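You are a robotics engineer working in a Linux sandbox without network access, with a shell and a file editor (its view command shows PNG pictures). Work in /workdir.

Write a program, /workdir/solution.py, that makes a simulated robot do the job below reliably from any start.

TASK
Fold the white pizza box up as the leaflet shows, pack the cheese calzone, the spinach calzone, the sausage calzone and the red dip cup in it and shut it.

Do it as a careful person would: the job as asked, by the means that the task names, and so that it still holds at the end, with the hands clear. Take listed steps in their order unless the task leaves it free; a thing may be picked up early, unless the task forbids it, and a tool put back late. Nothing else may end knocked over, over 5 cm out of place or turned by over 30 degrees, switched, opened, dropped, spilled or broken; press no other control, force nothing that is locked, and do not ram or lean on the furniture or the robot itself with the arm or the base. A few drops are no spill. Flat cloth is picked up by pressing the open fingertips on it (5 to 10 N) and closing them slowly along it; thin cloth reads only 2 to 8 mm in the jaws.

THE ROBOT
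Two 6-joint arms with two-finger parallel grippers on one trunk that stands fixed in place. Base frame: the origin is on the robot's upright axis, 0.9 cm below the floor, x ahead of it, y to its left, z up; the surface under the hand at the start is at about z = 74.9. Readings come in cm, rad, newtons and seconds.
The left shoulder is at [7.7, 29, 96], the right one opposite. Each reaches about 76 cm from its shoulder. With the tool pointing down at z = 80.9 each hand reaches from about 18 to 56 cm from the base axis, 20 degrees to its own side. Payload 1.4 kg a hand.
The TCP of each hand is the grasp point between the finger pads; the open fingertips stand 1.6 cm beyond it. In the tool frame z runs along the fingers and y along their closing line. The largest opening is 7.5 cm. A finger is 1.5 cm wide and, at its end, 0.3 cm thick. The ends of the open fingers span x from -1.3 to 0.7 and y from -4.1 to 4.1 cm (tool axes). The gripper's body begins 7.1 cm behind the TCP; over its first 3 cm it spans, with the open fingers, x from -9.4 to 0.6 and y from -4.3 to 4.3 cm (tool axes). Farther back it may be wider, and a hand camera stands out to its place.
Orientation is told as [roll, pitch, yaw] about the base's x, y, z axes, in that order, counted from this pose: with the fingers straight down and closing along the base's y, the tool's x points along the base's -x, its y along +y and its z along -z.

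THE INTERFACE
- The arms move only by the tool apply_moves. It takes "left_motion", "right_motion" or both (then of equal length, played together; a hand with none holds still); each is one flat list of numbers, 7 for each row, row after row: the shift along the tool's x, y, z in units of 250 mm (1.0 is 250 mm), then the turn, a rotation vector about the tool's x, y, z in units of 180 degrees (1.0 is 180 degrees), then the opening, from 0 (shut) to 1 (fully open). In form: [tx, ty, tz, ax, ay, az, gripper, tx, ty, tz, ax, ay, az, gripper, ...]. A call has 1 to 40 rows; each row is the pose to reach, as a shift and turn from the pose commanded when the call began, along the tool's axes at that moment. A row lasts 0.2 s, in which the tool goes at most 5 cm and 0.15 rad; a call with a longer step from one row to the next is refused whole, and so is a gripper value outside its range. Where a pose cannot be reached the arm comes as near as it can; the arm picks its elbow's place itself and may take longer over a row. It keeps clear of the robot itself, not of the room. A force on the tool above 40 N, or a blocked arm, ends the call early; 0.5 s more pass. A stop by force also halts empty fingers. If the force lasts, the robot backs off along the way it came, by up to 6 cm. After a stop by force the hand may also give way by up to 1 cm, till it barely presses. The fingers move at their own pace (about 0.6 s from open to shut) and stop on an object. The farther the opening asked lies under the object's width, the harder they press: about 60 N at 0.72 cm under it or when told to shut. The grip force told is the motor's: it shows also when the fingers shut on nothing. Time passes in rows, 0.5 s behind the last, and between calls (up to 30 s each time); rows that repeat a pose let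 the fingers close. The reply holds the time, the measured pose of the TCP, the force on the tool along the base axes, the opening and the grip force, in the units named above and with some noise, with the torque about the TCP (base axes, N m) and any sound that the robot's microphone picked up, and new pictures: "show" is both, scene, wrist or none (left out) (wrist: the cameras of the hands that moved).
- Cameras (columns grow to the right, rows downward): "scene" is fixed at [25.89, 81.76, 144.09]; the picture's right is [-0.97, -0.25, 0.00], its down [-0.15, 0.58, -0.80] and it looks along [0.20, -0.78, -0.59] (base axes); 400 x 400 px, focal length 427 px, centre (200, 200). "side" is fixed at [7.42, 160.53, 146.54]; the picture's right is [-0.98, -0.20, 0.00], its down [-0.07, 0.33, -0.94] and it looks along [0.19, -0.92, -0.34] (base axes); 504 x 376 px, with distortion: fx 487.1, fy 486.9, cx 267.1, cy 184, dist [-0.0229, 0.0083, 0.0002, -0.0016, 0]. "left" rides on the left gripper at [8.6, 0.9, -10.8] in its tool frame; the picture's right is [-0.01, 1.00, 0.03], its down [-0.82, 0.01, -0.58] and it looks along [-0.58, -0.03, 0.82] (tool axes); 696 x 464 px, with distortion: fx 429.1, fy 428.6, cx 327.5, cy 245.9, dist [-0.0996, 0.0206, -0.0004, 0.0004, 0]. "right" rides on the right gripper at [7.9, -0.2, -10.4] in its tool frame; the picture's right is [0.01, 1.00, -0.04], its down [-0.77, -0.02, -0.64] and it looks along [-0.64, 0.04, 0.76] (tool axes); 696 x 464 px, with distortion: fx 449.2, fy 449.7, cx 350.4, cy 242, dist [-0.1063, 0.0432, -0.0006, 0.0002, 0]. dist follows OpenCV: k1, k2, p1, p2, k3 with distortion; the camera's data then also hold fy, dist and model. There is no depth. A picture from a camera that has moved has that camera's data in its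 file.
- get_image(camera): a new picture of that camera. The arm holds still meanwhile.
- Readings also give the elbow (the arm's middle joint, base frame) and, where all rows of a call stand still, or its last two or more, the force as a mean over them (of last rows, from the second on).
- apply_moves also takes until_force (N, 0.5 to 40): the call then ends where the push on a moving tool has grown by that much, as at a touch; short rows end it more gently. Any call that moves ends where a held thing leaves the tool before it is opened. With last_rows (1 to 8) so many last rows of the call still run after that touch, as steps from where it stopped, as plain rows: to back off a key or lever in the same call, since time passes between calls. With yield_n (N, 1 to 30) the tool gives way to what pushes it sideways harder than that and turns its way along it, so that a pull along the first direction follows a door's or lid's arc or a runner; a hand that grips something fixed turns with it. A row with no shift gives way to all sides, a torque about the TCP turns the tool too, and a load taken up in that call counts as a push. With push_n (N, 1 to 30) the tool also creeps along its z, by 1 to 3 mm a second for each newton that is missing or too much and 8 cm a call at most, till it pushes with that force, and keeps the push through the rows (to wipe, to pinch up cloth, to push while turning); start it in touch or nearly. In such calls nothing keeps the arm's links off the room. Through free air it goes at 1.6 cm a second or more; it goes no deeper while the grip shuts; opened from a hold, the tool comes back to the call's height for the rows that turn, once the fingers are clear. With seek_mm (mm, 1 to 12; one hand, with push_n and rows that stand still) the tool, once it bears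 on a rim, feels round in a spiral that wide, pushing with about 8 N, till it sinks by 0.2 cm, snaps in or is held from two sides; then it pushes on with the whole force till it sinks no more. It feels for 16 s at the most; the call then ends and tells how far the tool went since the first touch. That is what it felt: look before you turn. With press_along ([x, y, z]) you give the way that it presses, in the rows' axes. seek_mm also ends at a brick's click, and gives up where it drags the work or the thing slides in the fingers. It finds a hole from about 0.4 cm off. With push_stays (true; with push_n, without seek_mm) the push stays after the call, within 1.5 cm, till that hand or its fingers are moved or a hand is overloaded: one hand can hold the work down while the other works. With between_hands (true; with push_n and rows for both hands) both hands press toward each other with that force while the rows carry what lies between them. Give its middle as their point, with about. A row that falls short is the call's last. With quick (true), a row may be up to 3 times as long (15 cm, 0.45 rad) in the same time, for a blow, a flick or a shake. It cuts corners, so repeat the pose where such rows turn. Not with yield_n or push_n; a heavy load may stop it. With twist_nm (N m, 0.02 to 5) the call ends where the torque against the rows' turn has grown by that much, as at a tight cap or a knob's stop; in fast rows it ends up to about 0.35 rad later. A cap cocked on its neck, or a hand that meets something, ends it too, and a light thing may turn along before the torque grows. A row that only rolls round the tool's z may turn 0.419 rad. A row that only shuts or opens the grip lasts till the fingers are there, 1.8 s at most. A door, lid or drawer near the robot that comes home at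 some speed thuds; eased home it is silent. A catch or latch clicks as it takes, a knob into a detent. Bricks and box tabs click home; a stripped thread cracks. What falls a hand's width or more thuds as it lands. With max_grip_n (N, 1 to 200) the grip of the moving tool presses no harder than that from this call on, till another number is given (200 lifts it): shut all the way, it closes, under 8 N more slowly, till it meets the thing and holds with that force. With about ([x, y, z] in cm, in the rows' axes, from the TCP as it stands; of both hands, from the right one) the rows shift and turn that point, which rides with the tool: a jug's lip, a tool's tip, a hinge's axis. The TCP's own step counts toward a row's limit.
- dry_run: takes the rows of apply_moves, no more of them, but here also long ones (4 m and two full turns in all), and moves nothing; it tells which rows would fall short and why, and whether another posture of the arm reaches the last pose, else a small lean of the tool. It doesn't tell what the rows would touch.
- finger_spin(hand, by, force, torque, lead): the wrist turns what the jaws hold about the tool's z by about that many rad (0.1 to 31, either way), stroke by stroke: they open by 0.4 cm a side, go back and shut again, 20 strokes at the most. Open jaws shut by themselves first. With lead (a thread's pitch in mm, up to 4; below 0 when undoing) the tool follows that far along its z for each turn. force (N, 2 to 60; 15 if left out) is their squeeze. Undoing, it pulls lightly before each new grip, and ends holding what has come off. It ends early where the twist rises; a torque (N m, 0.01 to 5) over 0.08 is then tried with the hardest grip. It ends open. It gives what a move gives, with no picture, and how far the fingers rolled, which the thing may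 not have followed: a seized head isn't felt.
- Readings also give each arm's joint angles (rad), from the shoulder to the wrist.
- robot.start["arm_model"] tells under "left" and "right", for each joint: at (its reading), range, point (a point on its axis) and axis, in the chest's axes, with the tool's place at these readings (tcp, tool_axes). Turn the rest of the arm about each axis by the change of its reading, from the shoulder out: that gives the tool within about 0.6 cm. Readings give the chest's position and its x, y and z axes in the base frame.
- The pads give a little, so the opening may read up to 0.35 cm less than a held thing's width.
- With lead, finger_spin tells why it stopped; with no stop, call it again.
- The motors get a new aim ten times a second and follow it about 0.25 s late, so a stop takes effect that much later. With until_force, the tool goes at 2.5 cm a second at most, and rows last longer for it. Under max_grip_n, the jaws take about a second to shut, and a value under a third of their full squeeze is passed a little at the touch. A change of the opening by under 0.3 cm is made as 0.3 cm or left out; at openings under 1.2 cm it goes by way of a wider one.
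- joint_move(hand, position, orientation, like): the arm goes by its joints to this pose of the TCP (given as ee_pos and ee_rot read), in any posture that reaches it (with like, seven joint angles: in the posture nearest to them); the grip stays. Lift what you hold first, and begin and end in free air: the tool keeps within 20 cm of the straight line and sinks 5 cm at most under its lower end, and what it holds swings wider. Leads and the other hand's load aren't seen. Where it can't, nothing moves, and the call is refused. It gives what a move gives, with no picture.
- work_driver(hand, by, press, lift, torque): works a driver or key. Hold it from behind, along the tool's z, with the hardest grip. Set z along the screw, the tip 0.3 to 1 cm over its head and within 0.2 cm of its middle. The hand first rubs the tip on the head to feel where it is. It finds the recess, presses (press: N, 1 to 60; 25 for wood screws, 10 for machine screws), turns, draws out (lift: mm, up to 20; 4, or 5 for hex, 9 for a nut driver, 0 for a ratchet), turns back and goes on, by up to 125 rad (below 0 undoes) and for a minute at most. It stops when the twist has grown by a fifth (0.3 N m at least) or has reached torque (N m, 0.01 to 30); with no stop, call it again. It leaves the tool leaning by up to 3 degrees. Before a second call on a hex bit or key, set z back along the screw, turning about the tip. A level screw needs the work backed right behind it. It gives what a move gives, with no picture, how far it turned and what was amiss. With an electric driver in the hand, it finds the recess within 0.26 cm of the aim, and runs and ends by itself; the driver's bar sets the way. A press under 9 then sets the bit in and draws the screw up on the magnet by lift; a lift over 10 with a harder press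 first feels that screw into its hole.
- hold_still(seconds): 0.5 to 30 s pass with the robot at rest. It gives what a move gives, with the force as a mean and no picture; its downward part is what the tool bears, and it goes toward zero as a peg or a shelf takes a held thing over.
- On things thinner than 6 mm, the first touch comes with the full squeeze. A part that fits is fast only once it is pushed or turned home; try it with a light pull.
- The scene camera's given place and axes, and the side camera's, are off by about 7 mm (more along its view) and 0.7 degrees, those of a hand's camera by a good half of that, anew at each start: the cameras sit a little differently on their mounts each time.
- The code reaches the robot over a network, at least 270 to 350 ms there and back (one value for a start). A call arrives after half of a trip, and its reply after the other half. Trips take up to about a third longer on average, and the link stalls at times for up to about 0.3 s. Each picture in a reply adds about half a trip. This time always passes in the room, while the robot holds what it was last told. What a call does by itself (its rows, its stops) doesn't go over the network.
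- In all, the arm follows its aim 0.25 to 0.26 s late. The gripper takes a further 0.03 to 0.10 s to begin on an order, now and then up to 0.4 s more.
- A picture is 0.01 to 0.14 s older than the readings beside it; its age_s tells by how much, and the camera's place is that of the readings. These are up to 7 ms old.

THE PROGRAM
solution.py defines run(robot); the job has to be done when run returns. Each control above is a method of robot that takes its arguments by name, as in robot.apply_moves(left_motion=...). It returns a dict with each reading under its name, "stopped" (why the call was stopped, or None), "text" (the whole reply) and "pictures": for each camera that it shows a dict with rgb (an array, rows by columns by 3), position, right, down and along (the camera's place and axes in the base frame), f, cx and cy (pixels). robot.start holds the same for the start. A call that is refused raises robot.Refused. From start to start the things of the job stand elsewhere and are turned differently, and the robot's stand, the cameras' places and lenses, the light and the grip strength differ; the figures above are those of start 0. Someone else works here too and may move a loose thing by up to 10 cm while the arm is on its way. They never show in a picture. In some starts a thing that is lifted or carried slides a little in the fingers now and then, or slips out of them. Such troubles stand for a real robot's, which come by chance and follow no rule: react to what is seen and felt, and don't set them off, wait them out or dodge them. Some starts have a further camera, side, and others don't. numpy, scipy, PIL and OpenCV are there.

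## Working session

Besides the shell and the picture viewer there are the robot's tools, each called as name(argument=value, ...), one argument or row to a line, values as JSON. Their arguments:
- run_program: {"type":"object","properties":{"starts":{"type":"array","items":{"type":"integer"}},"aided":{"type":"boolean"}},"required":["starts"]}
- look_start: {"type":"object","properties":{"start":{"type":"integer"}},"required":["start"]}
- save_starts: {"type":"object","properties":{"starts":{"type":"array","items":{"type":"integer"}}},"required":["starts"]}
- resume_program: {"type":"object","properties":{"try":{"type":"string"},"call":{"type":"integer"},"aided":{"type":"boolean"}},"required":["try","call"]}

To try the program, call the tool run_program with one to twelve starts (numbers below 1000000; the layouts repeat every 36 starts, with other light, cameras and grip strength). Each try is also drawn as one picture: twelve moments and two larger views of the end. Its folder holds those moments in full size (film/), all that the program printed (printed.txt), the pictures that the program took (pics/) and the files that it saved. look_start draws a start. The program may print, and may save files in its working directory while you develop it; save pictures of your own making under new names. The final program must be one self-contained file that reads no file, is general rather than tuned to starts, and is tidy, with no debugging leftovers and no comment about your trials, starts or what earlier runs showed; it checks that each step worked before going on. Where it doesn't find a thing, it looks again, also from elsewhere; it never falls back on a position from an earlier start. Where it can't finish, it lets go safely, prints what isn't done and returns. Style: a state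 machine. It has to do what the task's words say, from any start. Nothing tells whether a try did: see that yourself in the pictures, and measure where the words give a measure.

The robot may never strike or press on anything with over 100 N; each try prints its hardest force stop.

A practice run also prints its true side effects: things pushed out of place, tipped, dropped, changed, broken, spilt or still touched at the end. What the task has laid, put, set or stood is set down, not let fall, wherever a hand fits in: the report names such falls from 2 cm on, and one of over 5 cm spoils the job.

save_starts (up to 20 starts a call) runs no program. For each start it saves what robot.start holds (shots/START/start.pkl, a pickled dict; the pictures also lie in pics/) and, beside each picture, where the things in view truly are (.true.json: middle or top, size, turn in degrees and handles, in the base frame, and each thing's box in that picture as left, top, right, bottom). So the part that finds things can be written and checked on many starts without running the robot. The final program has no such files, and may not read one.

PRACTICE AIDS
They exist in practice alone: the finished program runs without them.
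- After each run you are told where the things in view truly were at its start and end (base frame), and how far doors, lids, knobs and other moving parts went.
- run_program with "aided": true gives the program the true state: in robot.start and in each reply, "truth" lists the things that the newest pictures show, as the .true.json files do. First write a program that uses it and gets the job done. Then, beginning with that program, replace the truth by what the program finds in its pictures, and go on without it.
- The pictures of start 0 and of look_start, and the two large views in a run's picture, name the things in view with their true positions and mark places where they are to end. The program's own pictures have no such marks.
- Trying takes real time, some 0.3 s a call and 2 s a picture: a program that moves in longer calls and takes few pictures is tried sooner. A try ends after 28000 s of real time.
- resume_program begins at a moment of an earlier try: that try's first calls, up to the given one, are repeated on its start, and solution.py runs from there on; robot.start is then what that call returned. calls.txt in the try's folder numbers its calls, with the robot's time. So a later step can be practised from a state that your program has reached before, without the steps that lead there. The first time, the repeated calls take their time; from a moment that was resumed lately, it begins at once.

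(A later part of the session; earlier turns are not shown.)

run_program(
  starts=[7,3,5,13],
  aided=true,
)

```text
start 7: the program ran to its end; ended at 298 s after 98 calls; force stops 0; side effects: none; picture: runs/080_start7/film.png
truly, at the start (base frame, cm): white pizza box middle [44.5, 5.7, 73.8], turned 165.0 degrees; cheese calzone middle [34.0, 35.0, 74.7], turned 25.0 degrees; white pizza box inside top [44.4, 5.5, 74.0], turned 165.0 degrees; spinach calzone middle [49.7, 50.0, 74.7], turned -79.0 degrees; sausage calzone middle [58.2, -32.2, 74.7], turned 52.0 degrees; red dip cup middle [56.1, -42.5, 75.0], turned 37.0 degrees; white pizza box right front ear middle [35.6, 21.9, 73.8], turned to -0.0 degrees (shut 90.0, open 0.0); white pizza box front wall middle [48.0, 18.6, 73.8], turned to -0.0 degrees (shut 90.0, open 0.0); white pizza box wall top middle [48.8, 21.4, 73.8], turned to -0.0 degrees (shut 90.0, open 0.0); white pizza box inner wall middle [49.6, 24.3, 73.8], turned to 0.0 degrees (shut 90.0, open 0.0); white pizza box right side middle [32.1, 9.1, 73.8], turned to 0.0 degrees (shut 90.0, open 0.0); white pizza box lid flap middle [34.2, -31.4, 73.8], turned to 0.0 degrees (shut 90.0, open 0.0); white pizza box left front ear middle [60.3, 15.1, 73.8], turned to -0.0 degrees (shut 90.0, open 0.0); white pizza box right back ear middle [28.6, -3.7, 73.8], turned to 0.0 degrees (shut 90.0, open 0.0); white pizza box left side middle [56.8, 2.3, 73.8], turned to 0.0 degrees (shut 90.0, open 0.0); white pizza box back wall middle [40.9, -7.1, 73.8], turned to -0.0 degrees (shut 90.0, open 0.0)
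truly, at the end (base frame, cm): white pizza box middle [41.1, 6.9, 73.8], turned 162.0 degrees; cheese calzone middle [34.0, 35.0, 74.7], turned 25.0 degrees; white pizza box inside top [41.1, 6.7, 74.0], turned 162.0 degrees; spinach calzone middle [49.7, 50.0, 74.7], turned -79.0 degrees; sausage calzone middle [58.2, -32.2, 74.7], turned 52.0 degrees; red dip cup middle [56.1, -42.5, 75.0], turned 37.0 degrees; white pizza box left lid wing middle [44.1, -21.9, 74.1], turned to 7.8 degrees (shut 90.0, open 0.0); white pizza box lid middle [33.0, -18.0, 73.8], turned to 0.0 degrees (shut 90.0, open 0.0); white pizza box lid flap middle [29.2, -29.7, 73.8], turned to 0.1 degrees (shut 90.0, open 0.0); white pizza box left back ear middle [49.2, -9.7, 74.0], turned to 0.1 degrees (shut 90.0, open 0.0); white pizza box back wall middle [37.0, -5.8, 73.8], turned to -0.0 degrees (shut 90.0, open 0.0); white pizza box right lid wing middle [21.7, -14.6, 73.8], turned to -0.0 degrees (shut 90.0, open 0.0); white pizza box right back ear middle [24.9, -1.8, 74.4], turned to 0.0 degrees (shut 90.0, open 0.0); white pizza box left side middle [53.3, 2.9, 73.9], turned to 3.0 degrees (shut 90.0, open 0.0); white pizza box right front ear middle [33.1, 23.4, 74.4], turned to 0.0 degrees (shut 90.0, open 0.0); white pizza box inner wall middle [47.1, 25.2, 73.8], turned to 0.0 degrees (shut 90.0, open 0.0)
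truly, parts that move: white pizza box right front ear turns from 90 (shut) to 0 (open) degrees: -0 at the start, -0 to -0 on the way, 0 at the end; white pizza box front wall turns from 90 (shut) to 0 (open) degrees: -0 at the start, -0 to 0.1 on the way, 0 at the end; white pizza box wall top turns from 90 (shut) to 0 (open) degrees: -0 at the start, -0 to -0 on the way, -0 at the end; white pizza box inner wall turns from 90 (shut) to 0 (open) degrees: 0 at the start, 0 to 0 on the way, 0 at the end; white pizza box right side turns from 90 (shut) to 0 (open) degrees: 0 at the start, 0 to 36.2 on the way, 12.4 at the end; white pizza box lid flap turns from 90 (shut) to 0 (open) degrees: 0 at the start, 0 to 0.1 on the way, 0.1 at the end; white pizza box left front ear turns from 90 (shut) to 0 (open) degrees: -0 at the start, -0 to -0 on the way, 0 at the end; white pizza box right back ear turns from 90 (shut) to 0 (open) degrees: 0 at the start, 0 to 0 on the way, 0 at the end
[98] END SURVEY faults 0 cpu 9

start 3: the program ran to its end; ended at 259 s after 91 calls; force stops 0; side effects: none; picture: runs/080_start3/film.png
truly, at the start (base frame, cm): white pizza box middle [42.3, 1.0, 75.1], turned 167.0 degrees; cheese calzone middle [54.0, -54.3, 76.0], turned 153.0 degrees; white pizza box inside top [42.3, 0.8, 75.3], turned 167.0 degrees; spinach calzone middle [75.6, 29.1, 76.0], turned -4.0 degrees; sausage calzone middle [49.2, 38.9, 76.0], turned -42.0 degrees; red dip cup middle [24.9, -39.3, 76.3], turned 67.0 degrees; white pizza box right front ear middle [32.7, 16.7, 75.1], turned to -0.0 degrees (shut 90.0, open 0.0); white pizza box right back ear middle [26.9, -9.1, 75.1], turned to 0.0 degrees (shut 90.0, open 0.0);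 white pizza box right side middle [29.8, 3.8, 75.1], turned to 0.0 degrees (shut 90.0, open 0.0); white pizza box right lid wing middle [25.0, -22.2, 75.1], turned to 0.0 degrees (shut 90.0, open 0.0); white pizza box front wall middle [45.2, 14.0, 75.1], turned to -0.0 degrees (shut 90.0, open 0.0); white pizza box back wall middle [39.4, -12.0, 75.1], turned to -0.0 degrees (shut 90.0, open 0.0); white pizza box wall top middle [45.9, 16.9, 75.1], turned to -0.0 degrees (shut 90.0, open 0.0); white pizza box inner wall middle [46.5, 19.8, 75.1], turned to 0.0 degrees (shut 90.0, open 0.0); white pizza box lid middle [36.6, -24.5, 75.1], turned to 0.0 degrees (shut 90.0, open 0.0); white pizza box left front ear middle [57.7, 11.1, 75.1], turned to -0.0 degrees (shut 90.0, open 0.0)
truly, at the end (base frame, cm): white pizza box middle [47.5, 0.1, 75.1], turned 166.0 degrees; cheese calzone middle [54.0, -54.3, 76.0], turned 153.0 degrees; white pizza box inside top [47.5, 0.0, 75.3], turned 166.0 degrees; spinach calzone middle [75.6, 29.1, 76.0], turned -4.0 degrees; sausage calzone middle [49.2, 38.9, 76.0], turned -42.0 degrees; red dip cup middle [24.9, -39.3, 76.3], turned 67.0 degrees; white pizza box right lid wing middle [29.9, -22.8, 75.7], turned to 15.4 degrees (shut 90.0, open 0.0); white pizza box lid middle [41.3, -25.3, 75.1], turned to 0.0 degrees (shut 90.0, open 0.0); white pizza box right back ear middle [32.0, -9.7, 75.4], turned to 0.0 degrees (shut 90.0, open 0.0); white pizza box lid flap middle [38.4, -37.3, 75.1], turned to 0.1 degrees (shut 90.0, open 0.0); white pizza box back wall middle [44.4, -12.8, 75.1], turned to -0.0 degrees (shut 90.0, open 0.0); white pizza box left lid wing middle [52.7, -28.4, 75.7], turned to 15.6 degrees (shut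 90.0, open 0.0); white pizza box left back ear middle [56.8, -15.8, 75.5], turned to -0.0 degrees (shut 90.0, open 0.0); white pizza box right side middle [35.1, 3.2, 75.4], turned to 4.6 degrees (shut 90.0, open 0.0); white pizza box right front ear middle [38.2, 16.0, 75.4], turned to 0.0 degrees (shut 90.0, open 0.0); white pizza box left side middle [60.0, -2.9, 75.5], turned to 6.8 degrees (shut 90.0, open 0.0)
truly, parts that move: white pizza box right front ear turns from 90 (shut) to 0 (open) degrees: -0 at the start, -0 to -0 on the way, 0 at the end; white pizza box right back ear turns from 90 (shut) to 0 (open) degrees: 0 at the start, 0 to 0 on the way, 0 at the end; white pizza box right side turns from 90 (shut) to 0 (open) degrees: 0 at the start, 0 to 4.6 on the way, 4.6 at the end; white pizza box right lid wing turns from 90 (shut) to 0 (open) degrees: 0 at the start, 0 to 20.5 on the way, 15.4 at the end; white pizza box front wall turns from 90 (shut) to 0 (open) degrees: -0 at the start, -0 to 0.1 on the way, 0 at the end; white pizza box back wall turns from 90 (shut) to 0 (open) degrees: -0 at the start, -0.1 to -0 on the way, -0 at the end; white pizza box wall top turns from 90 (shut) to 0 (open) degrees: -0 at the start, -0 to -0 on the way, -0 at the end; white pizza box inner wall turns from 90 (shut) to 0 (open) degrees: 0 at the start, 0 to 0 on the way, -0 at the end
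[91] END SURVEY faults 0 cpu 11

start 5: the program ran to its end; ended at 184 s after 46 calls; force stops 0; side effects: none; picture: runs/080_start5/film.png
truly, at the start (base frame, cm): white pizza box middle [33.0, 17.0, 75.0], turned -177.0 degrees; cheese calzone middle [51.8, 42.2, 75.9], turned -169.0 degrees; white pizza box inside top [33.0, 16.8, 75.2], turned -177.0 degrees; spinach calzone middle [38.9, -45.2, 75.9], turned 125.0 degrees; sausage calzone middle [24.7, 43.5, 75.9], turned 169.0 degrees; red dip cup middle [41.9, -27.5, 76.2], turned -160.0 degrees; white pizza box right lid wing middle [22.6, -10.1, 75.0], turned to 0.0 degrees (shut 90.0, open 0.0); white pizza box front wall middle [32.3, 30.3, 75.0], turned to -0.0 degrees (shut 90.0, open 0.0); white pizza box lid middle [34.3, -9.1, 75.0], turned to 0.0 degrees (shut 90.0, open 0.0); white pizza box right back ear middle [20.9, 3.1, 75.0], turned to 0.0 degrees (shut 90.0, open 0.0); white pizza box wall top middle [32.2, 33.2, 75.0], turned to -0.0 degrees (shut 90.0, open 0.0); white pizza box back wall middle [33.7, 3.6, 75.0], turned to -0.0 degrees (shut 90.0, open 0.0); white pizza box inner wall middle [32.0, 36.2, 75.0], turned to 0.0 degrees (shut 90.0, open 0.0); white pizza box right side middle [20.2, 16.3, 75.0], turned to 0.0 degrees (shut 90.0, open 0.0); white pizza box left side middle [45.8, 17.6, 75.0], turned to 0.0 degrees (shut 90.0, open 0.0); white pizza box right front ear middle [19.5, 29.5, 75.0], turned to -0.0 degrees (shut 90.0, open 0.0)
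truly, at the end (base frame, cm): white pizza box middle [32.0, 17.1, 75.1], turned -177.0 degrees; cheese calzone middle [51.8, 42.2, 75.9], turned -169.0 degrees; white pizza box inside top [32.0, 17.0, 75.2], turned -177.0 degrees; spinach calzone middle [38.9, -45.2, 75.9], turned 125.0 degrees; sausage calzone middle [24.7, 43.5, 75.9], turned 169.0 degrees; red dip cup middle [41.9, -27.5, 76.2], turned -160.0 degrees; white pizza box left lid wing middle [45.0, -8.8, 75.6], turned to 16.2 degrees (shut 90.0, open 0.0); white pizza box lid middle [33.2, -9.0, 75.0], turned to 0.0 degrees (shut 90.0, open 0.0); white pizza box left back ear middle [45.4, 4.5, 75.4], turned to 0.0 degrees (shut 90.0, open 0.0); white pizza box lid flap middle [33.8, -21.3, 75.1], turned to 0.1 degrees (shut 90.0, open 0.0); white pizza box back wall middle [32.6, 3.8, 75.1], turned to -0.0 degrees (shut 90.0, open 0.0); white pizza box inner wall middle [31.1, 36.4, 75.1], turned to 0.0 degrees (shut 90.0, open 0.0); white pizza box wall top middle [31.2, 33.4, 75.1], turned to 0.0 degrees (shut 90.0, open 0.0); white pizza box right lid wing middle [21.5, -9.9, 75.1], turned to 0.0 degrees (shut 90.0, open 0.0); white pizza box front wall middle [31.4, 30.4, 75.1], turned to 0.0 degrees (shut 90.0, open 0.0); white pizza box left side middle [44.8, 17.7, 75.4], turned to 7.8 degrees (shut 90.0, open 0.0)
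truly, parts that move: white pizza box right lid wing turns from 90 (shut) to 0 (open) degrees: 0 at the start, 0 to 0 on the way, 0 at the end; white pizza box front wall turns from 90 (shut) to 0 (open) degrees: -0 at the start, -0 to 0.1 on the way, 0 at the end; white pizza box lid turns from 90 (shut) to 0 (open) degrees: 0 at the start, 0 to 0.1 on the way, 0 at the end; white pizza box right back ear turns from 90 (shut) to 0 (open) degrees: 0 at the start, 0 to 0 on the way, 0 at the end; white pizza box wall top turns from 90 (shut) to 0 (open) degrees: -0 at the start, -0 to -0 on the way, 0 at the end; white pizza box back wall turns from 90 (shut) to 0 (open) degrees: -0 at the start, -0.1 to -0 on the way, -0 at the end; white pizza box inner wall turns from 90 (shut) to 0 (open) degrees: 0 at the start, 0 to 0 on the way, 0 at the end; white pizza box right side turns from 90 (shut) to 0 (open) degrees: 0 at the start, 0 to 0 on the way, 0 at the end
[46] END SURVEY faults 0 cpu 14

start 13: the program ran to its end; ended at 229 s after 73 calls; force stops 0; side effects: none; picture: runs/080_start13/film.png
truly, at the start (base frame, cm): white pizza box middle [45.4, 5.5, 74.2], turned -177.0 degrees; cheese calzone middle [24.8, 33.7, 75.1], turned -105.0 degrees; white pizza box inside top [45.4, 5.4, 74.4], turned -177.0 degrees; spinach calzone middle [63.7, -50.8, 75.1], turned 0.0 degrees; sausage calzone middle [57.8, 42.8, 75.1], turned 89.0 degrees; red dip cup middle [51.8, -41.0, 75.4], turned -89.0 degrees; white pizza box right side middle [32.6, 4.8, 74.2], turned to 0.0 degrees (shut 90.0, open 0.0); white pizza box right front ear middle [31.8, 18.0, 74.2], turned to -0.0 degrees (shut 90.0, open 0.0); white pizza box front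 wall middle [44.6, 18.8, 74.2], turned to -0.0 degrees (shut 90.0, open 0.0); white pizza box wall top middle [44.4, 21.8, 74.2], turned to -0.0 degrees (shut 90.0, open 0.0); white pizza box inner wall middle [44.2, 24.8, 74.2], turned to 0.0 degrees (shut 90.0, open 0.0); white pizza box right back ear middle [33.4, -8.4, 74.2], turned to 0.0 degrees (shut 90.0, open 0.0); white pizza box back wall middle [46.2, -7.8, 74.2], turned to -0.0 degrees (shut 90.0, open 0.0); white pizza box lid flap middle [47.7, -32.9, 74.2], turned to 0.0 degrees (shut 90.0, open 0.0); white pizza box left side middle [58.2, 6.3, 74.2], turned to 0.0 degrees (shut 90.0, open 0.0); white pizza box left front ear middle [57.4, 19.5, 74.2], turned to -0.0 degrees (shut 90.0, open 0.0)
truly, at the end (base frame, cm): white pizza box middle [43.4, 6.1, 74.2], turned -178.0 degrees; cheese calzone middle [24.8, 33.7, 75.1], turned -105.0 degrees; white pizza box inside top [43.4, 5.9, 74.4], turned -178.0 degrees; spinach calzone middle [63.7, -50.8, 75.1], turned 0.0 degrees; sausage calzone middle [57.8, 42.8, 75.1], turned 89.0 degrees; red dip cup middle [51.8, -41.0, 75.4], turned -89.0 degrees; white pizza box right lid wing middle [32.5, -20.8, 74.8], turned to 15.8 degrees (shut 90.0, open 0.0); white pizza box lid middle [44.2, -20.0, 74.2], turned to 0.0 degrees (shut 90.0, open 0.0); white pizza box right back ear middle [31.1, -7.6, 74.7], turned to 0.0 degrees (shut 90.0, open 0.0); white pizza box lid flap middle [44.7, -32.4, 74.2], turned to 0.1 degrees (shut 90.0, open 0.0); white pizza box back wall middle [43.8, -7.2, 74.2], turned to -0.0 degrees (shut 90.0, open 0.0); white pizza box left lid wing middle [56.0, -20.0, 74.7], turned to 14.7 degrees (shut 90.0, open 0.0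); white pizza box right side middle [30.6, 5.6, 74.7], turned to 11.4 degrees (shut 90.0, open 0.0); white pizza box left back ear middle [56.6, -6.7, 74.6], turned to 0.0 degrees (shut 90.0, open 0.0); white pizza box inner wall middle [42.7, 25.3, 74.2], turned to -0.0 degrees (shut 90.0, open 0.0); white pizza box right front ear middle [30.2, 18.9, 74.7], turned to 0.0 degrees (shut 90.0, open 0.0)
truly, parts that move: white pizza box right side turns from 90 (shut) to 0 (open) degrees: 0 at the start, 0 to 34.5 on the way, 11.4 at the end; white pizza box right front ear turns from 90 (shut) to 0 (open) degrees: -0 at the start, -0 to -0 on the way, 0 at the end; white pizza box front wall turns from 90 (shut) to 0 (open) degrees: -0 at the start, -0 to 0.1 on the way, 0 at the end; white pizza box wall top turns from 90 (shut) to 0 (open) degrees: -0 at the start, -0 to -0 on the way, -0 at the end; white pizza box inner wall turns from 90 (shut) to 0 (open) degrees: 0 at the start, 0 to 0 on the way, -0 at the end; white pizza box right back ear turns from 90 (shut) to 0 (open) degrees: 0 at the start, 0 to 0 on the way, 0 at the end; white pizza box back wall turns from 90 (shut) to 0 (open) degrees: -0 at the start, -0.1 to -0 on the way, -0 at the end; white pizza box lid flap turns from 90 (shut) to 0 (open) degrees: 0 at the start, 0 to 0.1 on the way, 0.1 at the end
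[73] END SURVEY faults 0 cpu 9
```

```bash
cd /workdir && for d in runs/080*; do echo $d; grep -v "SURVEY" $d/notes.txt | cut -d' ' -f2- | cut -c1-170; done
```

```text
runs/080_start13
side- l(-10,-1,6,46)
  18 6.17 g 1 r-2.6 6.15 g 0 r-4.3 F-1,26 a 0 | 5.90 g 8 4.70 g 0 r27.3 F 2,30 a 7 |
side+ l(10,-1,0,36)
  disagrees left -36
  18 6.08 g 0 r-1.8 6.05 g 0 r-1.0 F-0,26 a 0 | 5.67 g 8 4.83 g17 r33.1 F 8,20 a34 |
wing- r(0,1,0,46)
  18 5.42 g 5 r-2.5 5.40 g 5 r-3.9 F 4,27 a 1 | 5.40 g12 4.50 g 6 r31.2 F 6,23 a39 |
wing+ r(0,-1,0,36)
  18 5.50 g12 r-3.3 5.50 g12 r-3.1 F 3,29 a 2 | 5.50 g11 4.08 g 7 r32.4 F 9,18 a34 |
runs/080_start3
side- r(40,-1,0,46)
  18 6.36 g 0 r-2.5 6.36 g 0 r-3.9 F 0,29 a 0 | 6.07 g13 3.55 g 0 r29.0 F 1,23 a 7 |
side+ r(-20,1,0,46)
  18 6.09 g 2 r-2.4 6.07 g 1 r-2.1 F 2,26 a 0 | 5.49 g 9 3.04 g 0 r21.3 F 4,26 a 5 |
  disagrees right -1
FAULT 22 the box has moved
  disagrees right -3
FAULT 15 the box has moved
wing- r(0,-1,-4,46)
FAULT 18 right arm: stopped in row 15 (right hand): the arm was blocked (hand on something outside)
  disagrees right -38
wing+ r(0,1,0,36)
  18 5.41 g 6 r-1.9 5.41 g 5 r-1.9 F 3,24 a 1 | 5.39 g11 4.18 g 0 r33.2 F 7,20 a20 |
runs/080_start5
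side- l(0,1,0,46)
  18 6.09 g 1 r-2.8 6.05 g 0 r-3.7 F 4,28 a 0 | 5.81 g14 3.47 g 0 r30.2 F 6,20 a 8 |
wing- r(0,-1,0,46)
  18 5.44 g 6 r-2.9 5.41 g 5 r-4.2 F 4,28 a 1 | 5.41 g15 4.45 g 7 r31.5 F 6,24 a40 |
runs/080_start7
side- r(40,-1,-6,46)
  18 6.21 g 1 r-2.4 6.21 g 1 r-3.5 F 3,29 a 0 | 5.83 g 8 2.09 g 0 r27.1 F 1,23 a 0 |
  22 6.09 g 0 r-2.6 6.09 g 0 r-3.7 F-2,28 a 0 | 5.65 g10 0.00 g 0 r28.9 F 6,18 a 0 |
  15 6.12 g 1 r-2.6 6.12 g 1 r-3.5 F-2,31 a 0 | 5.54 g 9 0.00 g22 r26.7 F-1,19 a 0 |
  20 6.12 g 0 r-2.4 6.12 g 0 r-3.3 F 3,32 a 0 | 5.45 g11 0.00 g 0 r30.1 F 4,20 a 3 |
side+ r(-20,1,3,46)
  18 6.09 g 0 r-2.7 6.09 g 0 r-2.7 F 1,29 a 0 | 5.77 g 8 4.93 g13 r32.8 F11,25 a36 |
wing- r(0,-1,0,46)
  18 5.39 g 4 r-2.3 5.39 g 4 r-3.1 F 3,28 a 0 | 5.37 g14 0.00 g 0 r28.2 F 6,16 a 8 |
```

```bash
cd /workdir && cat runs/080_start3/notes.txt | cut -c1-60; python3 tools/lg.py 080_start3 33 44 side+ | cut -c1-170;  python3 tools/lg.py 080_start3 60 70 wing- | cut -c1-170
```

```text
[19] SURVEY [42.   1.  75.1] 167 ([42.3, 1.0, 75.1], 167.0) 
[19] side- r(40,-1,0,46)
[28]   18 6.36 g 0 r-2.5 6.36 g 0 r-3.9 F 0,29 a 0 | 6.07 g1
[32] side+ r(-20,1,0,46)
[40]   18 6.09 g 2 r-2.4 6.07 g 1 r-2.1 F 2,26 a 0 | 5.49 g 
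[44]   disagrees right -1
[45] FAULT 22 the box has moved
[53]   disagrees right -3
[54] FAULT 15 the box has moved
[62] wing- r(0,-1,-4,46)
[70] FAULT 18 right arm: stopped in row 15 (right hand): the
[78]   disagrees right -38
[79] wing+ r(0,1,0,36)
[87]   18 5.41 g 6 r-1.9 5.41 g 5 r-1.9 F 3,24 a 1 | 5.39 g1
[91] END SURVEY faults 0 cpu 11
33 r go<approach -11.0,-2.6,8.0 F 5,5,-0 w7.5 g0 box -0.1,-0.0 -0  0 
34 r line<main -10.9,-2.2,3.9 F 0,0,2 w7.5 g0 box -0.1,-0.0 -0  0 
35 r line<main -11.0,-2.1,2.0 F 1,-1,6 w7.5 g0 box -0.1,-0.0 -0  0 
36 r bear<main -11.0,-2.2,1.9 F 1,0,9 w7.5 g0 box -0.1,-0.0 -0  0 
37 r main<run -11.3,-2.3,1.8 F -2,-2,9 w6.09 g2 box -0.1,-0.0 -0  0 
38 r bear<main -11.7,-2.7,1.2 F -2,0,26 w6.07 g1 box -0.1,-0.0 -0  0 
39 r jaws<main -11.8,-2.7,1.1 F -4,-0,27 w5.49 g9 box -0.1,-0.0 -0  -0 
40 r through<main -5.5,-3.6,2.4 F -4,-1,26 w3.04 g0 box -4.9,-0.3 -0  5 
41 r jaws<main -5.6,-3.6,2.6 F -3,-1,27 w3.26 g0 box -4.9,-0.3 -0  5 
42 r line<main -5.7,-3.6,3.6 F 0,1,-2 w3.38 g0 box -4.9,-0.3 -0  5 
43 r line<main -11.1,-2.1,8.8 F 4,5,-1 w7.5 g0 box -5.4,-0.2 -1  5 
44 r go<approach -11.0,-2.1,8.7 F 4,5,-0 w7.5 g0 box -5.4,-0.2 -1  5 
62 r go<approach -5.5,-3.0,8.6 F -5,-4,1 w7.5 g0 box -5.4,-0.2 -1  0 
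63 r go<approach 9.1,-41.4,7.5 F 2,0,2 w7.5 g0 box -5.4,-0.2 -1  0 
64 r line<main 9.4,-41.3,2.6 F -0,0,2 w7.5 g0 box -5.4,-0.2 -1  0 
65 r line<main 9.4,-41.3,0.7 F -0,0,4 w7.5 g0 box -5.4,-0.2 -1  0 
66 r bear<main 9.4,-41.2,0.6 F -1,0,6 w7.5 g0 box -5.4,-0.2 -1  0 
67 r main<run 9.6,-41.3,0.6 F -1,0,8 w5.3 g4 box -5.4,-0.2 -1  1 
68 r bear<main 9.1,-41.2,0.0 F 4,0,27 w5.3 g4 box -5.4,-0.2 -1  1 
69 r jaws<main 9.1,-41.2,0.1 F 4,1,28 w5.27 g15 box -5.4,-0.2 -1  1 
70 r through<main 8.9,-40.9,1.8 F 1,0,1 w3.26 g0 box -5.1,-0.2 -1  16 stopped in row 15 (right hand): the arm was blocked (hand on something
```

```bash
cd /workdir && cat dev/job.py dev/cell.py && ./ln 076 "MISREAD\|FAULT\|disagr\|ERROR" 120
```

```text
def overview(cell, point, distance):
    """Pictures of a point by both hands in turn."""
    return [shot for arm in cell.arms.values() for shot in view(cell, arm, point, distance)]


def look_round(cell, aside=0.0):
    """Pictures of all of the table that the hands can reach."""
    shots = []
    for arm in cell.arms.values():
        for x, y, distance in ((32, 12, 45), (66, 4, 55), (58, 42, 48), (36, 52, 45)):
            shots += view(cell, arm, np.array([x + aside / 2, (y + aside) * SIDE[arm.name], cell.table]), distance, 7.5)
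        cell.park(arm)
    return shots + [cell.snap("scene")]


def calibrate(cell, arm, shots):
    """Learns the errors of an arm, its camera and its fingers from views of the blank with the hand turned all ways."""
    shots = [s for s in shots if s.camera == arm.name]
    cell.park(arm.other)
    for k, (height, turns) in enumerate(((15, (0, 180)), (11, (90, 270)), (12, (45, 135, 225, 315)),
                                         (5, (0, 180)), (5, (90, 270)))):
        choice = Ways(itertools.product((0, 15), turns, (-8, 12, 20) if k < 3 else (0, 5)),
                      lambda tilt, turn, y: 0.01 * tilt + 0.01 * abs(y - 3),
                      lambda tilt, turn, y: [placed(rot(Y * -tilt * DEG) @ rz(turn * DEG) @ DOWN, np.array([0, y, height]))],
                      7.5).best(cell, arm)
        if choice:
            arm.go(cell.B @ choice.poses[0], 7.5, show="wrist")
            shots += cell.fresh
            cell.confirm_box()
        offset = tool_offset(shots) if k >= 2 else None
        if offset is not None:
            arm.offset = offset
            return


def release(cell, arm):
    """Sets down or lets go what the hand holds and lifts it clear; each move is made as far as it will go."""
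    with contextlib.suppress(Fault):
        if len(arm.burden) and arm.width > 3:
            arm.nudge(-Z * (lowest(moved(arm.pose(), arm.burden)) - cell.table - CARD), 0.8, loose=True)
        arm.bear((0, 0, 0), rows=2)
    arm.burden = arm.burden[:0]
    with contextlib.suppress(Fault):
        arm.jaws(min(7.5, arm.width + 1.5 * (arm.width > 0.08)), max_grip_n=200, loose=True)
    away = unit((arm.pose() - arm.other.pose())[:3, 3] * (1, 1, 0))
    for aside in (0 * away, 3 * away, 3 * X, 3 * Y * SIDE[arm.name]):
        height = lowest(arm.spheres()) - cell.table
        if height < 8:
            with contextlib.suppress(Fault):
                arm.rise(10 - height, aside)


def release_both(cell):
    """Frees the hands, the upper one first, as the lower one may be holding the blank in place."""
    arms = sorted(cell.arms.values(), key=lambda arm: -arm.pose()[2, 3])
    for arm in arms:
        release(cell, arm)
    for arm in arms:
        with contextlib.suppress(cell.robot.Refused):
            arm.resync()


def easiest(steps):
    """The step that is done best where the box lies, and its plan."""
    return max(((step, step.plan(step.cell.B)) for step in steps), key=lambda pair: pair[1].score, default=(None, NO_PLAN))


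class State(enum.Enum):
    SURVEY = "find the box"
    SIDES = "fold the sides up"
    EARS = "fold the ears in"
    FRONT = "roll the front wall over the ears"
    FLAPS = "fold the lid's wings and flap"
    PACK = "pack the food"
    SHUT = "shut the lid"
    CHECK = "check the shut box"
    FIND_FOOD = "look for the food"
    RECOVER = "let go and look again"
    GIVE_UP = "give up"
    DONE = "done"


class Job:
    """The state machine. A visit to a state does one piece of what the measured box still lacks."""

    STAGES = list(State)[:8]
    VISITS = {State.SURVEY: 4, State.SIDES: 28, State.EARS: 28, State.FRONT: 10, State.FLAPS: 32, State.PACK: 28,
              State.SHUT: 16, State.CHECK: 5, State.FIND_FOOD: 12, State.RECOVER: 40, State.GIVE_UP: 1}
    # How far each panel is bent so that it springs back to about upright, and the least angle that will do.
    BENDS = {"side": (160, 74), "front ear": (138, 66), "back ear": (165, 84), "wing": (170, 80), "flap": (153, 68)}

    def __init__(self, robot):
        self.cell = Cell(robot)
        self.first = self.cell.fresh
        self.state = self.stage = State.SURVEY
        self.visits = collections.Counter()
        self.step, self.moves, self.trouble = None, [], "it did not work in several tries"

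    def run(self):
        while self.state is not State.DONE:
            self.state = self.visit(self.state)

    def visit(self, state):
        self.visits[state] += 1
        if state in self.STAGES:
            self.stage, self.step = state, None
        if self.visits[state] > self.VISITS[state]:
            return State.GIVE_UP
        try:
            return getattr(self, state.name.lower())()
        except (Fault, self.cell.robot.Refused) as fault:
            self.trouble = str(fault)
            return State.RECOVER

    def survey(self):
        cell = self.cell
        shots = look_round(cell, 4 * (self.visits[State.SURVEY] - 1))
        middle = sorted(shots[:-1], key=lambda s: abs(s.on_level(s.size / 2, cell.table)[0, 1]))[:4]
        cell.find_box(shots[-1:] + middle + self.first, 26, 180)
        blank = [(T, low - 0.8, high + 0.8) for T, low, high in box_blocks(cell.B, cell.ang).values()]
        shots, self.first = self.first + shots, []
        for arm in (None, *cell.arms.values()):
            if arm:
                calibrate(cell, arm, shots)
            for shot in shots:
                cell.box.place(shot)
            *cell.edges, foot = find_edges([Map(shot, cell.table, blank) for shot in shots], cell.B[:2, 3])
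            cell.leaflet = (above(foot, cell.table), (0, -22, 0), (20, 22, 27))
        cell.watch(shots)
        return State.SIDES

    def find_food(self):
        self.cell.watch(look_round(self.cell, (0, 7, -7)[self.visits[State.FIND_FOOD] % 3]))
        return self.stage

    def lacking(self, *kinds):
        """The next step for each panel of these kinds that does not stand yet."""
        cell, steps = self.cell, []
        for name in PANELS:
            kind = name.rstrip("+-")
            if kind not in kinds:
                continue
            bend = Ear if "ear" in kind else Sweep
            (top, least), tries = self.BENDS[kind], min(len(cell.tried[bend.__name__, name]), 3)
            if cell.ang[name] < 8 and bend is Sweep:
                steps.append(Pinch(cell, name))
            elif cell.ang[name] < least - 5 * max(tries - 1, 0):
                steps.append(bend(cell, name, min(top + 4 * tries, 172)))
        return steps

    def advance(self, steps):
        """Does the easiest of the steps, or the next thing that brings the box to a place where it can be done."""
        cell = self.cell
        if cell.food_missing():
            return State.FIND_FOOD
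        step, plan = easiest(steps)
        station, blockers = best_station(cell, step, plan, 0.2 + 0.15 * len(self.moves))
        if blockers:
            return self.carry([Carry(cell, blockers[0], aside_targets(cell, blockers[0], station))])
        if station is not cell.B:
            step, plan = easiest([Move(cell, wall, station) for wall in handles(cell)])
            if not plan.work:
                step, plan = easiest([Drag(cell, station)])
            if not plan.work:
                raise Fault("the box cannot be moved")
        self.step, self.moves = step, self.moves + [step.name] if isinstance(step, (Move, Drag)) else []
        step.perform(plan)
        return self.stage

    def carry(self, carries):
        self.step = max(carries, key=lambda carry: carry.score)
        if not self.step.choice:
            raise Fault(f"a {self.step.food.kind} is out of reach")
        self.step.perform()
        return self.stage

    def sides(self):
        steps = self.lacking("side")
        return self.advance(steps) if steps else State.EARS

    def leaning_sides(self, low, high):
        """The steps that stand the sides up whose angles lie beyond these bounds."""
        cell = self.cell
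        return [Move(cell, name, cell.B) for name in handles(cell) if not low < cell.ang[name] < high and name not in self.moves]

    def ears(self):
        # The inner wall's edge is lifted first: afterwards the ears would be in the hand's way.
        if apply(unfold(self.cell.ang)["inner"], (0, -21.9, 0))[2] < 0.75:
            return self.advance([Pinch(self.cell, "inner")])
        steps = self.lacking("front ear", "back ear")
        # The ears of a side that leans inward would jam on the base.
        return self.advance(self.leaning_sides(72, 91.5) or steps) if steps else State.FRONT

    def front(self):
        if self.cell.box.latched:
            return State.FLAPS
        # The ears of a side that leans outward stand too high for the inner wall.
        return self.advance(self.leaning_sides(81, 100) or [Roll(self.cell)])

    def flaps(self):
        steps = self.lacking("wing") or self.lacking("flap")
        return self.advance(steps) if steps else State.PACK

    def pack(self):
        cell = self.cell
        if cell.food_missing():
            return State.FIND_FOOD
        loose = [food for food in cell.food if not packed(cell, food)]
        if not loose:
            return State.SHUT
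        carries = [Carry(cell, food, slot_targets(cell, food)) for food in loose]
        if max(carry.score for carry in carries) < 0.3:
            on_lid = [f for f in loose if np.linalg.norm(f.place - apply(cell.B, (0, 23, 0))[:2]) < 8]
            carries += [Carry(cell, food, [(cost + 0.3, T) for cost, T in lid_targets()]) for food in loose if not on_lid]
        return self.carry(carries)

    def shut(self):
        cell = self.cell
        if cell.ang["lid"] > 84:
            return State.CHECK
        return self.advance([ShutLid(cell) if lid_slope(cell) > 2.5 else LiftLid(cell)])

    def check(self):
        cell = self.cell
        cell.box.loosen(1, 2)
        cell.inspect(overview(cell, apply(cell.B, (0, -5, 5)), 36), ["lid"])
        cell.park(*cell.arms.values())
        return State.DONE if cell.ang["lid"] > 84 else State.SHUT

    def recover(self):
        cell = self.cell
        release_both(cell)
        if self.stage is not State.SURVEY:
            shots = overview(cell, apply(cell.B, (0, 5, 0)), 44)
            cell.park(*cell.arms.values())
            scene = cell.snap("scene")
            cell.find_box([scene] + shots, 15, 45)
            cell.inspect(shots, self.step.changes if self.step else [])
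            cell.watch([scene] + shots)
        return self.stage

    def give_up(self):
        try:
            release_both(self.cell)
            self.cell.park(*self.cell.arms.values())
        except (Fault, self.cell.robot.Refused) as fault:
            print(f"The hands could not be drawn clear: {fault}")
        left = ", ".join(stage.value for stage in self.STAGES[self.STAGES.index(self.stage):])
        print(f"Not done: {left}. Last trouble: {self.trouble}.")
        return State.DONE


def run(robot):
    Job(robot).run()
class Cell:
    """The robot and what it knows of the things before it."""

    def __init__(self, robot):
        self.robot = robot
        self.arms = {name: Arm(self, name) for name in SIDE}
        self.box = Belief({"scene": Errors(), **{name: arm.err for name, arm in self.arms.items()}})
        self.food, self.edges, self.upright, self.clicks = [], [], {}, 0
        self.tried = collections.defaultdict(list)
        # Until the leaflet has been seen, the hands keep out of all the room where it may stand.
        self.leaflet = (np.eye(4), (50, -50, 0), (100, 50, 101))
        self.take(robot.start)
        self.mounts = {shot.camera: shot.mount for shot in self.fresh}

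    @property
    def B(self):
        return self.box.B

    @property
    def ang(self):
        return self.box.angles

    @property
    def table(self):
        return self.B[2, 3] - CARD / 2

    def call(self, control, **arguments):
        return self.take(getattr(self.robot, control)(**arguments))

    def take(self, reply):
        for arm in self.arms.values():
            arm.update(reply)
        self.clicks += str(reply.get("heard")).count("click")
        self.fresh = [self.shot(p, c) for c, p in (reply.get("pictures") or {}).items() if c in self.box.errors]
        return reply

    def shot(self, picture, camera):
        shot = Shot(picture, camera, self.arms[camera].read if camera in SIDE else None)
        self.box.place(shot)
        for name, arm in self.arms.items():
            shot.hide(arm.spheres(), 0.4 if name == camera else 1.0)
        shot.hide_block(*TRUNK[0])
        return shot

    def snap(self, camera):
        self.call("get_image", camera=camera)
        return self.fresh[0]

    def study(self, shots=None):
        """Learns from the pictures that agree with the box as it is known; tells whether none disagreed."""
        return min(self.box.study(shot)[1] for shot in shots or self.fresh) >= 0

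    def weigh(self, shots, T=None, guess=None):
        """The evidence of these pictures, and the sum of their verdicts, for the box lying about at T or for a guess."""
        trial = copy.deepcopy(self.box)
        trial.assume(guess or {})
        if T is not None:
            trial.B = T
            trial.loosen(2, 3)
        return np.sum([trial.study(copy.copy(shot)) for shot in shots], 0)

    def find_box(self, shots, span, turn):
        """Searches one picture after the other for the box, till most of them agree on a place."""
        trials = [(*self.weigh(shots, self.B), self.B, shots)]
        for k, shot in enumerate(shots):
            if k and max(trials, key=lambda t: t[0])[1] > 0.6 * len(shots):
                break
            self.box.place(shot)
            order = shots[k:] + shots[:k]
            trials += [(*self.weigh(order, T), T, order) for T in search_box(shot, self.B, self.ang, span, turn)]
        evidence, _, T, order = max(trials, key=lambda t: t[0])
        if evidence < 50:
            raise Fault("the box is not in sight")
        self.box.B = T
        self.box.loosen(2, 3)
        self.study(order)

    def confirm_box(self):
        """Makes sure by the fresh pictures that the box still lies where the work was planned."""
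        before, shots = self.B, self.fresh
        if not self.study():
            shots = [self.snap("scene")] + [s for s in shots if s.camera in SIDE]
            others = [T for T in search_box(shots[0], before, self.ang, 12.5, 30) if apart(T, before)[0] > 2]
            if any(self.weigh(shots, T)[0] > self.weigh(shots, before)[0] for T in others):
                raise Fault("the box has moved")
            self.box.loosen(1.5, 3)
            self.study(shots)
        if apart(before, self.B)[0] > 3.5:
            raise Fault("the box has moved")

    def inspect(self, shots, names):
        """Measures these creases anew, and any other whose panel does not show where it should."""
        box = self.box
        box.assume()
        for name in NAMES[1:]:
            if name in names or sum(fit["support"][name] for fit in map(box.fit, shots) if fit) < -4:
                options = guesses("front" if box.latched and name in LATCHED else name)
                box.assume(max([{}] + options, key=lambda guess: self.weigh(shots, guess=guess)[0] + 3 * (not guess)))
        if max((box.study(shot)[1] for shot in shots), default=0) < 1:
            raise Fault("the box does not look as it should")

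    def map(self, shot):
        raised = [b for b in box_blocks(self.B, self.ang).values() if b[0][2, 2] < 0.95]
        self.box.place(shot)
        return Map(shot, self.table, raised + [self.leaflet])

    def watch(self, shots=None):
        """Keeps track of the food by these pictures."""
        for view in map(self.map, shots or self.fresh):
            self.food = [f for f in self.food if not view.lacks(f)]
            for new in view.food():
                old = min((f for f in self.food if f.kind == new.kind), key=new.off, default=None)
                if not old or old.off(new) > 2.5 + max(old.doubt, new.doubt):
                    self.food += [new] * bool(self.inland(np.r_[new.place, 0]) > 0)
                    continue
                old.score += new.score
                if new.doubt < old.doubt or old.off(new) > 1 + 2.5 * new.doubt:
                    old.place, old.yaw, old.doubt = new.place, new.yaw, new.doubt
        self.food.sort(key=lambda f: -f.score)
        self.food = [f for kind, n in WANTED.items() for f in [g for g in self.food if g.kind == kind][:n]]

    def food_missing(self):
        return len(self.food) < sum(WANTED.values())

    def inland(self, P):
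        """How far points lie inside the table's edges."""
        return np.min([apply(inv(T), P)[..., 0] for T in self.edges], 0)

    def fixed(self):
        return TRUNK + [self.leaflet]

    def gauge(self, arm, width):
        """A function that tells how far the arm, at given joint angles, stays from everything."""
        food = [(f.pose(self.table), (-4, -2.5, 0), (4, 2.5, 2.5)) for f in self.food]
        blocks = Blocks(self.fixed() + food + list(box_blocks(self.B, self.ang).values()))
        other = arm.other.spheres()[SPARSE]

        def gap(q):
            S = arm_spheres(arm.chain, q, width)
            own = np.linalg.norm(S[..., -17:-16, :3] - S[..., -15:-3, :3], axis=-1) - S[..., -15:-3, 3] - 2
            laden = np.concatenate([S, moved(arm.chain.fk(q), arm.burden)], -2)
            return np.min([blocks.gap(laden), lowest(laden) - self.table,
                           gap_between(S[..., SPARSE, :], other) - 2, own.min(-1)], 0)

        return gap

    def park(self, *arms):
        for arm in arms:
            s = SIDE[arm.name]
            T = pose_of([27, 44 * s, 97], [0, -0.15, 0.5 * s])
            if apart(arm.pose(), T)[0] > 3:
                arm.go(T, 7.5)
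== 076_start10
== 076_start11
== 076_start13
== 076_start15
== 076_start20
== 076_start22
== 076_start26
== 076_start29
== 076_start3
== 076_start4
== 076_start5
== 076_start7
```

```bash
cd /workdir && cat ln; cat runs/076*/notes.txt | grep -c "MISREAD\|FAULT\|disagr"; cat runs/076*/notes.txt | grep "MISREAD\|FAULT\|disagr" | cut -c1-100; cat runs/076*/notes.txt | grep Pinch | grep -o "\^[0-9]* [a-z+-]*=-\?[0-9]*(-\?[0-9]*)\( rim=[0-9]*([0-9-]*)\)\?" | cut -d' ' -f2- | tr '\n' ' '; echo; cat dev/lid.py
```

```text
#!/bin/bash
# ./ln RUN [grep] : notes
for d in /workdir/runs/$1*; do echo "== ${d##*/}"; grep -E "${2:-.}" $d/notes.txt | cut -c1-${3:-190}; done
6
[91]   MISREAD flap=19(42)
[77]   MISREAD flap=22(39)
[90]   MISREAD flap=19(37)
[62]   MISREAD flap=19(33)
[76]   MISREAD flap=20(28)
[92]   MISREAD flap=20(39)
s+=13(12) s-=7(7) inner=5(11) rim=7(0) w-=13(15) s-=11(12) inner=12(18) rim=1(2) w-=18(19) flap=19(21) s+=3(2) s-=1(2) inner=11(16) rim=2(0) w+=12(12) flap=19(19) s+=20(19) s-=12(12) inner=4(11) rim=4(0) flap=19(18) s+=9(12) s-=4(7) inner=13(15) rim=2(0) w-=0(0) s+=14(16) s-=11(11) inner=8(14) rim=5(0) w+=18(17) flap=22(22) s+=0(0) inner=4(9) rim=4(-0) flap=2(1) s+=15(16) w-=14(15) w+=13(12) flap=22(22) s+=8(7) s-=0(0) inner=10(16) rim=4(0) w-=0(0) flap=19(19) s+=4(4) inner=16(17) rim=1(0) flap=19(19) s-=9(9) inner=11(20) rim=2(3) w-=0(0) flap=20(20) s+=0(2) s-=0(0) inner=16(18) rim=0(0) w-=0(0) flap=20(20) 
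def lid_slope(cell):
    """The direction in which the lid's far edge lies from the back crease."""
    return cell.ang["back"] + 0.79 * cell.ang["lid"]


class LidStep(Step):
    """Work on the lid, while the other hand holds the base down between the food."""

    STATION = (40, 7, 178)

    def __init__(self, cell):
        super().__init__(cell, "lid")
        self.C = crease("back")
        food = moved(inv(cell.B), np.vstack([f.spheres(cell.table) for f in cell.food]))
        spots = np.array([[(x, y, CARD / 2, 0)] for x in np.arange(-6, 6.1, 0.5) for y in np.arange(-3, 1.1, 0.5)])
        self.spot = apply(inv(crease("front")), spots[gap_between(spots, food).argmax(), 0, :3])
        self.helps = Ways(itertools.product(range(-30, 31, 10), (1, -1)), lambda fore, flip: 0.005 * abs(fore),
                          self.helping, 0, family("back"), 0.2)

    def helping(self, fore, flip):
        return [crease("front") @ leaning(fore, flip, -18, self.spot + z * Z)[0] for z in (0, 7)]

    def hold(self, choice):
        self.approach(choice.arm, choice.poses[-1], 0)
        T = self.cell.B @ choice.poses[-2]
        choice.arm.line(above(T, 3.5))
        choice.arm.settle(0.3)
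        press(choice.arm, T, 14)


class LiftLid(LidStep):
    """Lifts the lid and the back wall by a wing, so that they stay high enough for a finger to get under them."""

    def __init__(self, cell):
        super().__init__(cell)
        self.ways = Ways(itertools.product((1, -1), (29, 26), (1, -1), (-20, 0), (0, 10, 20)),
                         lambda wing, y, flip, first, last: 0.02 * (29 - y) + 0.005 * (first - last + 40),
                         lambda *key: [above(self.pose(key, 0), 5)] + [self.pose(key, t) for t in (0, 0.5, 1)], 3.5, PANELS)

    def pose(self, key, share):
        name = "wing+" if key[0] > 0 else "wing-"
        place = apply(unfold({"back": share * (50 + key[4] / 2), name: 92})[name], (12.1 * key[0], key[1], 0))
        lean = np.interp(share, (0, 1), key[3:])
        return aim(place, (0, np.tan(lean * DEG), -1), (0, key[2], 0), np.array([0, 0, 0.8]))

    def work(self, arm, key, plan):
        cell = self.cell
        self.approach(arm, plan.work.poses[0], 3.5)
        arm.line(cell.B @ self.pose(key, 0), step=1)
        arm.settle(0.3)
        arm.jaws(0, 6, max_grip_n=8)
        if arm.width < 0.08:
            raise Fault("the wing is not between the fingers")
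        for a, b in ((0, 1), (1, 0.5)):
            arm.line([cell.B @ self.pose(key, t) for t in np.linspace(a, b, 10)[1:]], step=2.5, loose=True)
        arm.jaws(3.5, max_grip_n=200)
        arm.rise(0, -6 * arm.pose()[:3, 2])
        cell.ang["back"] = 16


class ShutLid(LidStep):
    """Swings the lid over with shut fingers, tucks its flap in with the other hand and presses it home.

    The hand's path is told by the lid's slope, the sum of the two creases' angles.
    """

    def __init__(self, cell):
        slope = lid_slope(cell)
        self.start = start = min(slope / 0.93, 135) - 15 * (slope > 45)
        super().__init__(cell)

        def poses(*key):
            return ([above(self.pose(key, start, 3), z) for z in (7, 0)]
                    + [self.pose(key, a) for a in (60, 100, 140, 183) if a > start])

        self.ways = Ways(itertools.product(range(-30, 31, 10), (1, -1), (-4, 0, 4), (13, 11.5, 10)),
                         lambda fore, flip, u, reach: 0.004 * abs(fore) + 0.02 * abs(u) + 0.03 * (13 - reach),
                         poses, 0, PANELS)

    def helping(self, fore, flip):
        return ([self.tucking((fore, flip), *place) for place in ((1.5, 5.8), (-4, 7.5))]
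                + super().helping(fore, flip) * (self.start < 100))

    def tucking(self, key, depth, height):
        return crease("front") @ leaning(*key, -40, (-depth, 0, height))[0]

    def pose(self, key, angle, out=0.0):
        lean, back = np.interp(angle, (100, 180), (40, 15)), min(0.66 * angle, 90)
        P, reach = bent(back) @ shift(5.3, 0, 0) @ bent(angle - back), np.interp(angle, (70, 110), (15.8, key[3]))
        p = apply(P, (reach, 0, -0.3))
        if angle < 95 - lean:
            edge, along = apply(P, (20.3, 0, -0.3)), bent(95 - lean)[:3, 0]
            p = edge - along * min(20.3 - reach, edge[2] / along[2] - np.clip(edge[2] - 1.5, 0, 1))
        return self.C @ leaning(key[0], key[1], -lean, p + (out, key[2], 0))[0]

    def follow(self, arm, key, start, end, step=2.5, force=0.0):
        angles = np.linspace(start, end, int(abs(end - start) / 5) + 2)[1:]
        arm.accept()
        arm.line([self.cell.B @ self.pose(key, a) for a in angles], step, push=-force * Z)

    def hold(self, choice):
        if self.start < 100:
            super().hold(choice)

    def work(self, arm, key, plan):
        cell, helper = self.cell, arm.other
        self.approach(arm, plan.work.poses[0], 0)
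        self.get_under(arm, key)
        if self.start < 100:
            self.follow(arm, key, self.start, 105)
            helper.rise(0, -9 * helper.pose()[:3, 2])
            cell.ang.update(back=80, lid=25)
        helper.go(cell.B @ plan.help.poses[1], 0)
        helper.settle(0.3)
        self.follow(arm, key, max(self.start, 105), 166)
        cell.ang.update(back=90, lid=74)
        self.tuck(arm, key, plan.help.key)
        for angle in (177, 180, 183):
            self.follow(arm, key, angle - 3, angle, 0.4, 4)
        arm.bear(-15 * Z)
        self.follow(arm, key, 180, 135)
        cell.box.loosen(1, 2)

    def get_under(self, arm, key):
        """Brings the fingertips under the lid's far edge, along the table if that is low."""
        cell, out = self.cell, self.H[:3, 0]
        T = cell.B @ self.pose(key, self.start, 3)
        tip = apply(T, corner(T[:3, :3]))
        on_table = tip[2] < cell.table + 0.6 and cell.inland(tip) > 1
        arm.line(above(T, 2 * on_table))
        arm.settle(0.3)
        if on_table:
            touch_down(arm, above(T, cell.table - tip[2]), TIP)
        arm.nudge(-3 * out, 0.5, push=-(3 * out + Z) * on_table)

    def tuck(self, arm, key, grip):
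        """The other hand pushes the flap in over the front wall and goes down with it."""
        helper, B = arm.other, self.cell.B
        for height, start, end in ((7.5, 166, 168), (6.6, 168, 172), (5.8, 172, 175)):
            helper.line(B @ self.tucking(grip, 1.3, height), step=0.5, push=4 * B[:3, 1])
            self.follow(arm, key, start, end, 0.4, 4 * (end > 170))
        helper.line([B @ self.tucking(grip, depth, 6.6) for depth in (0, -4)])
```

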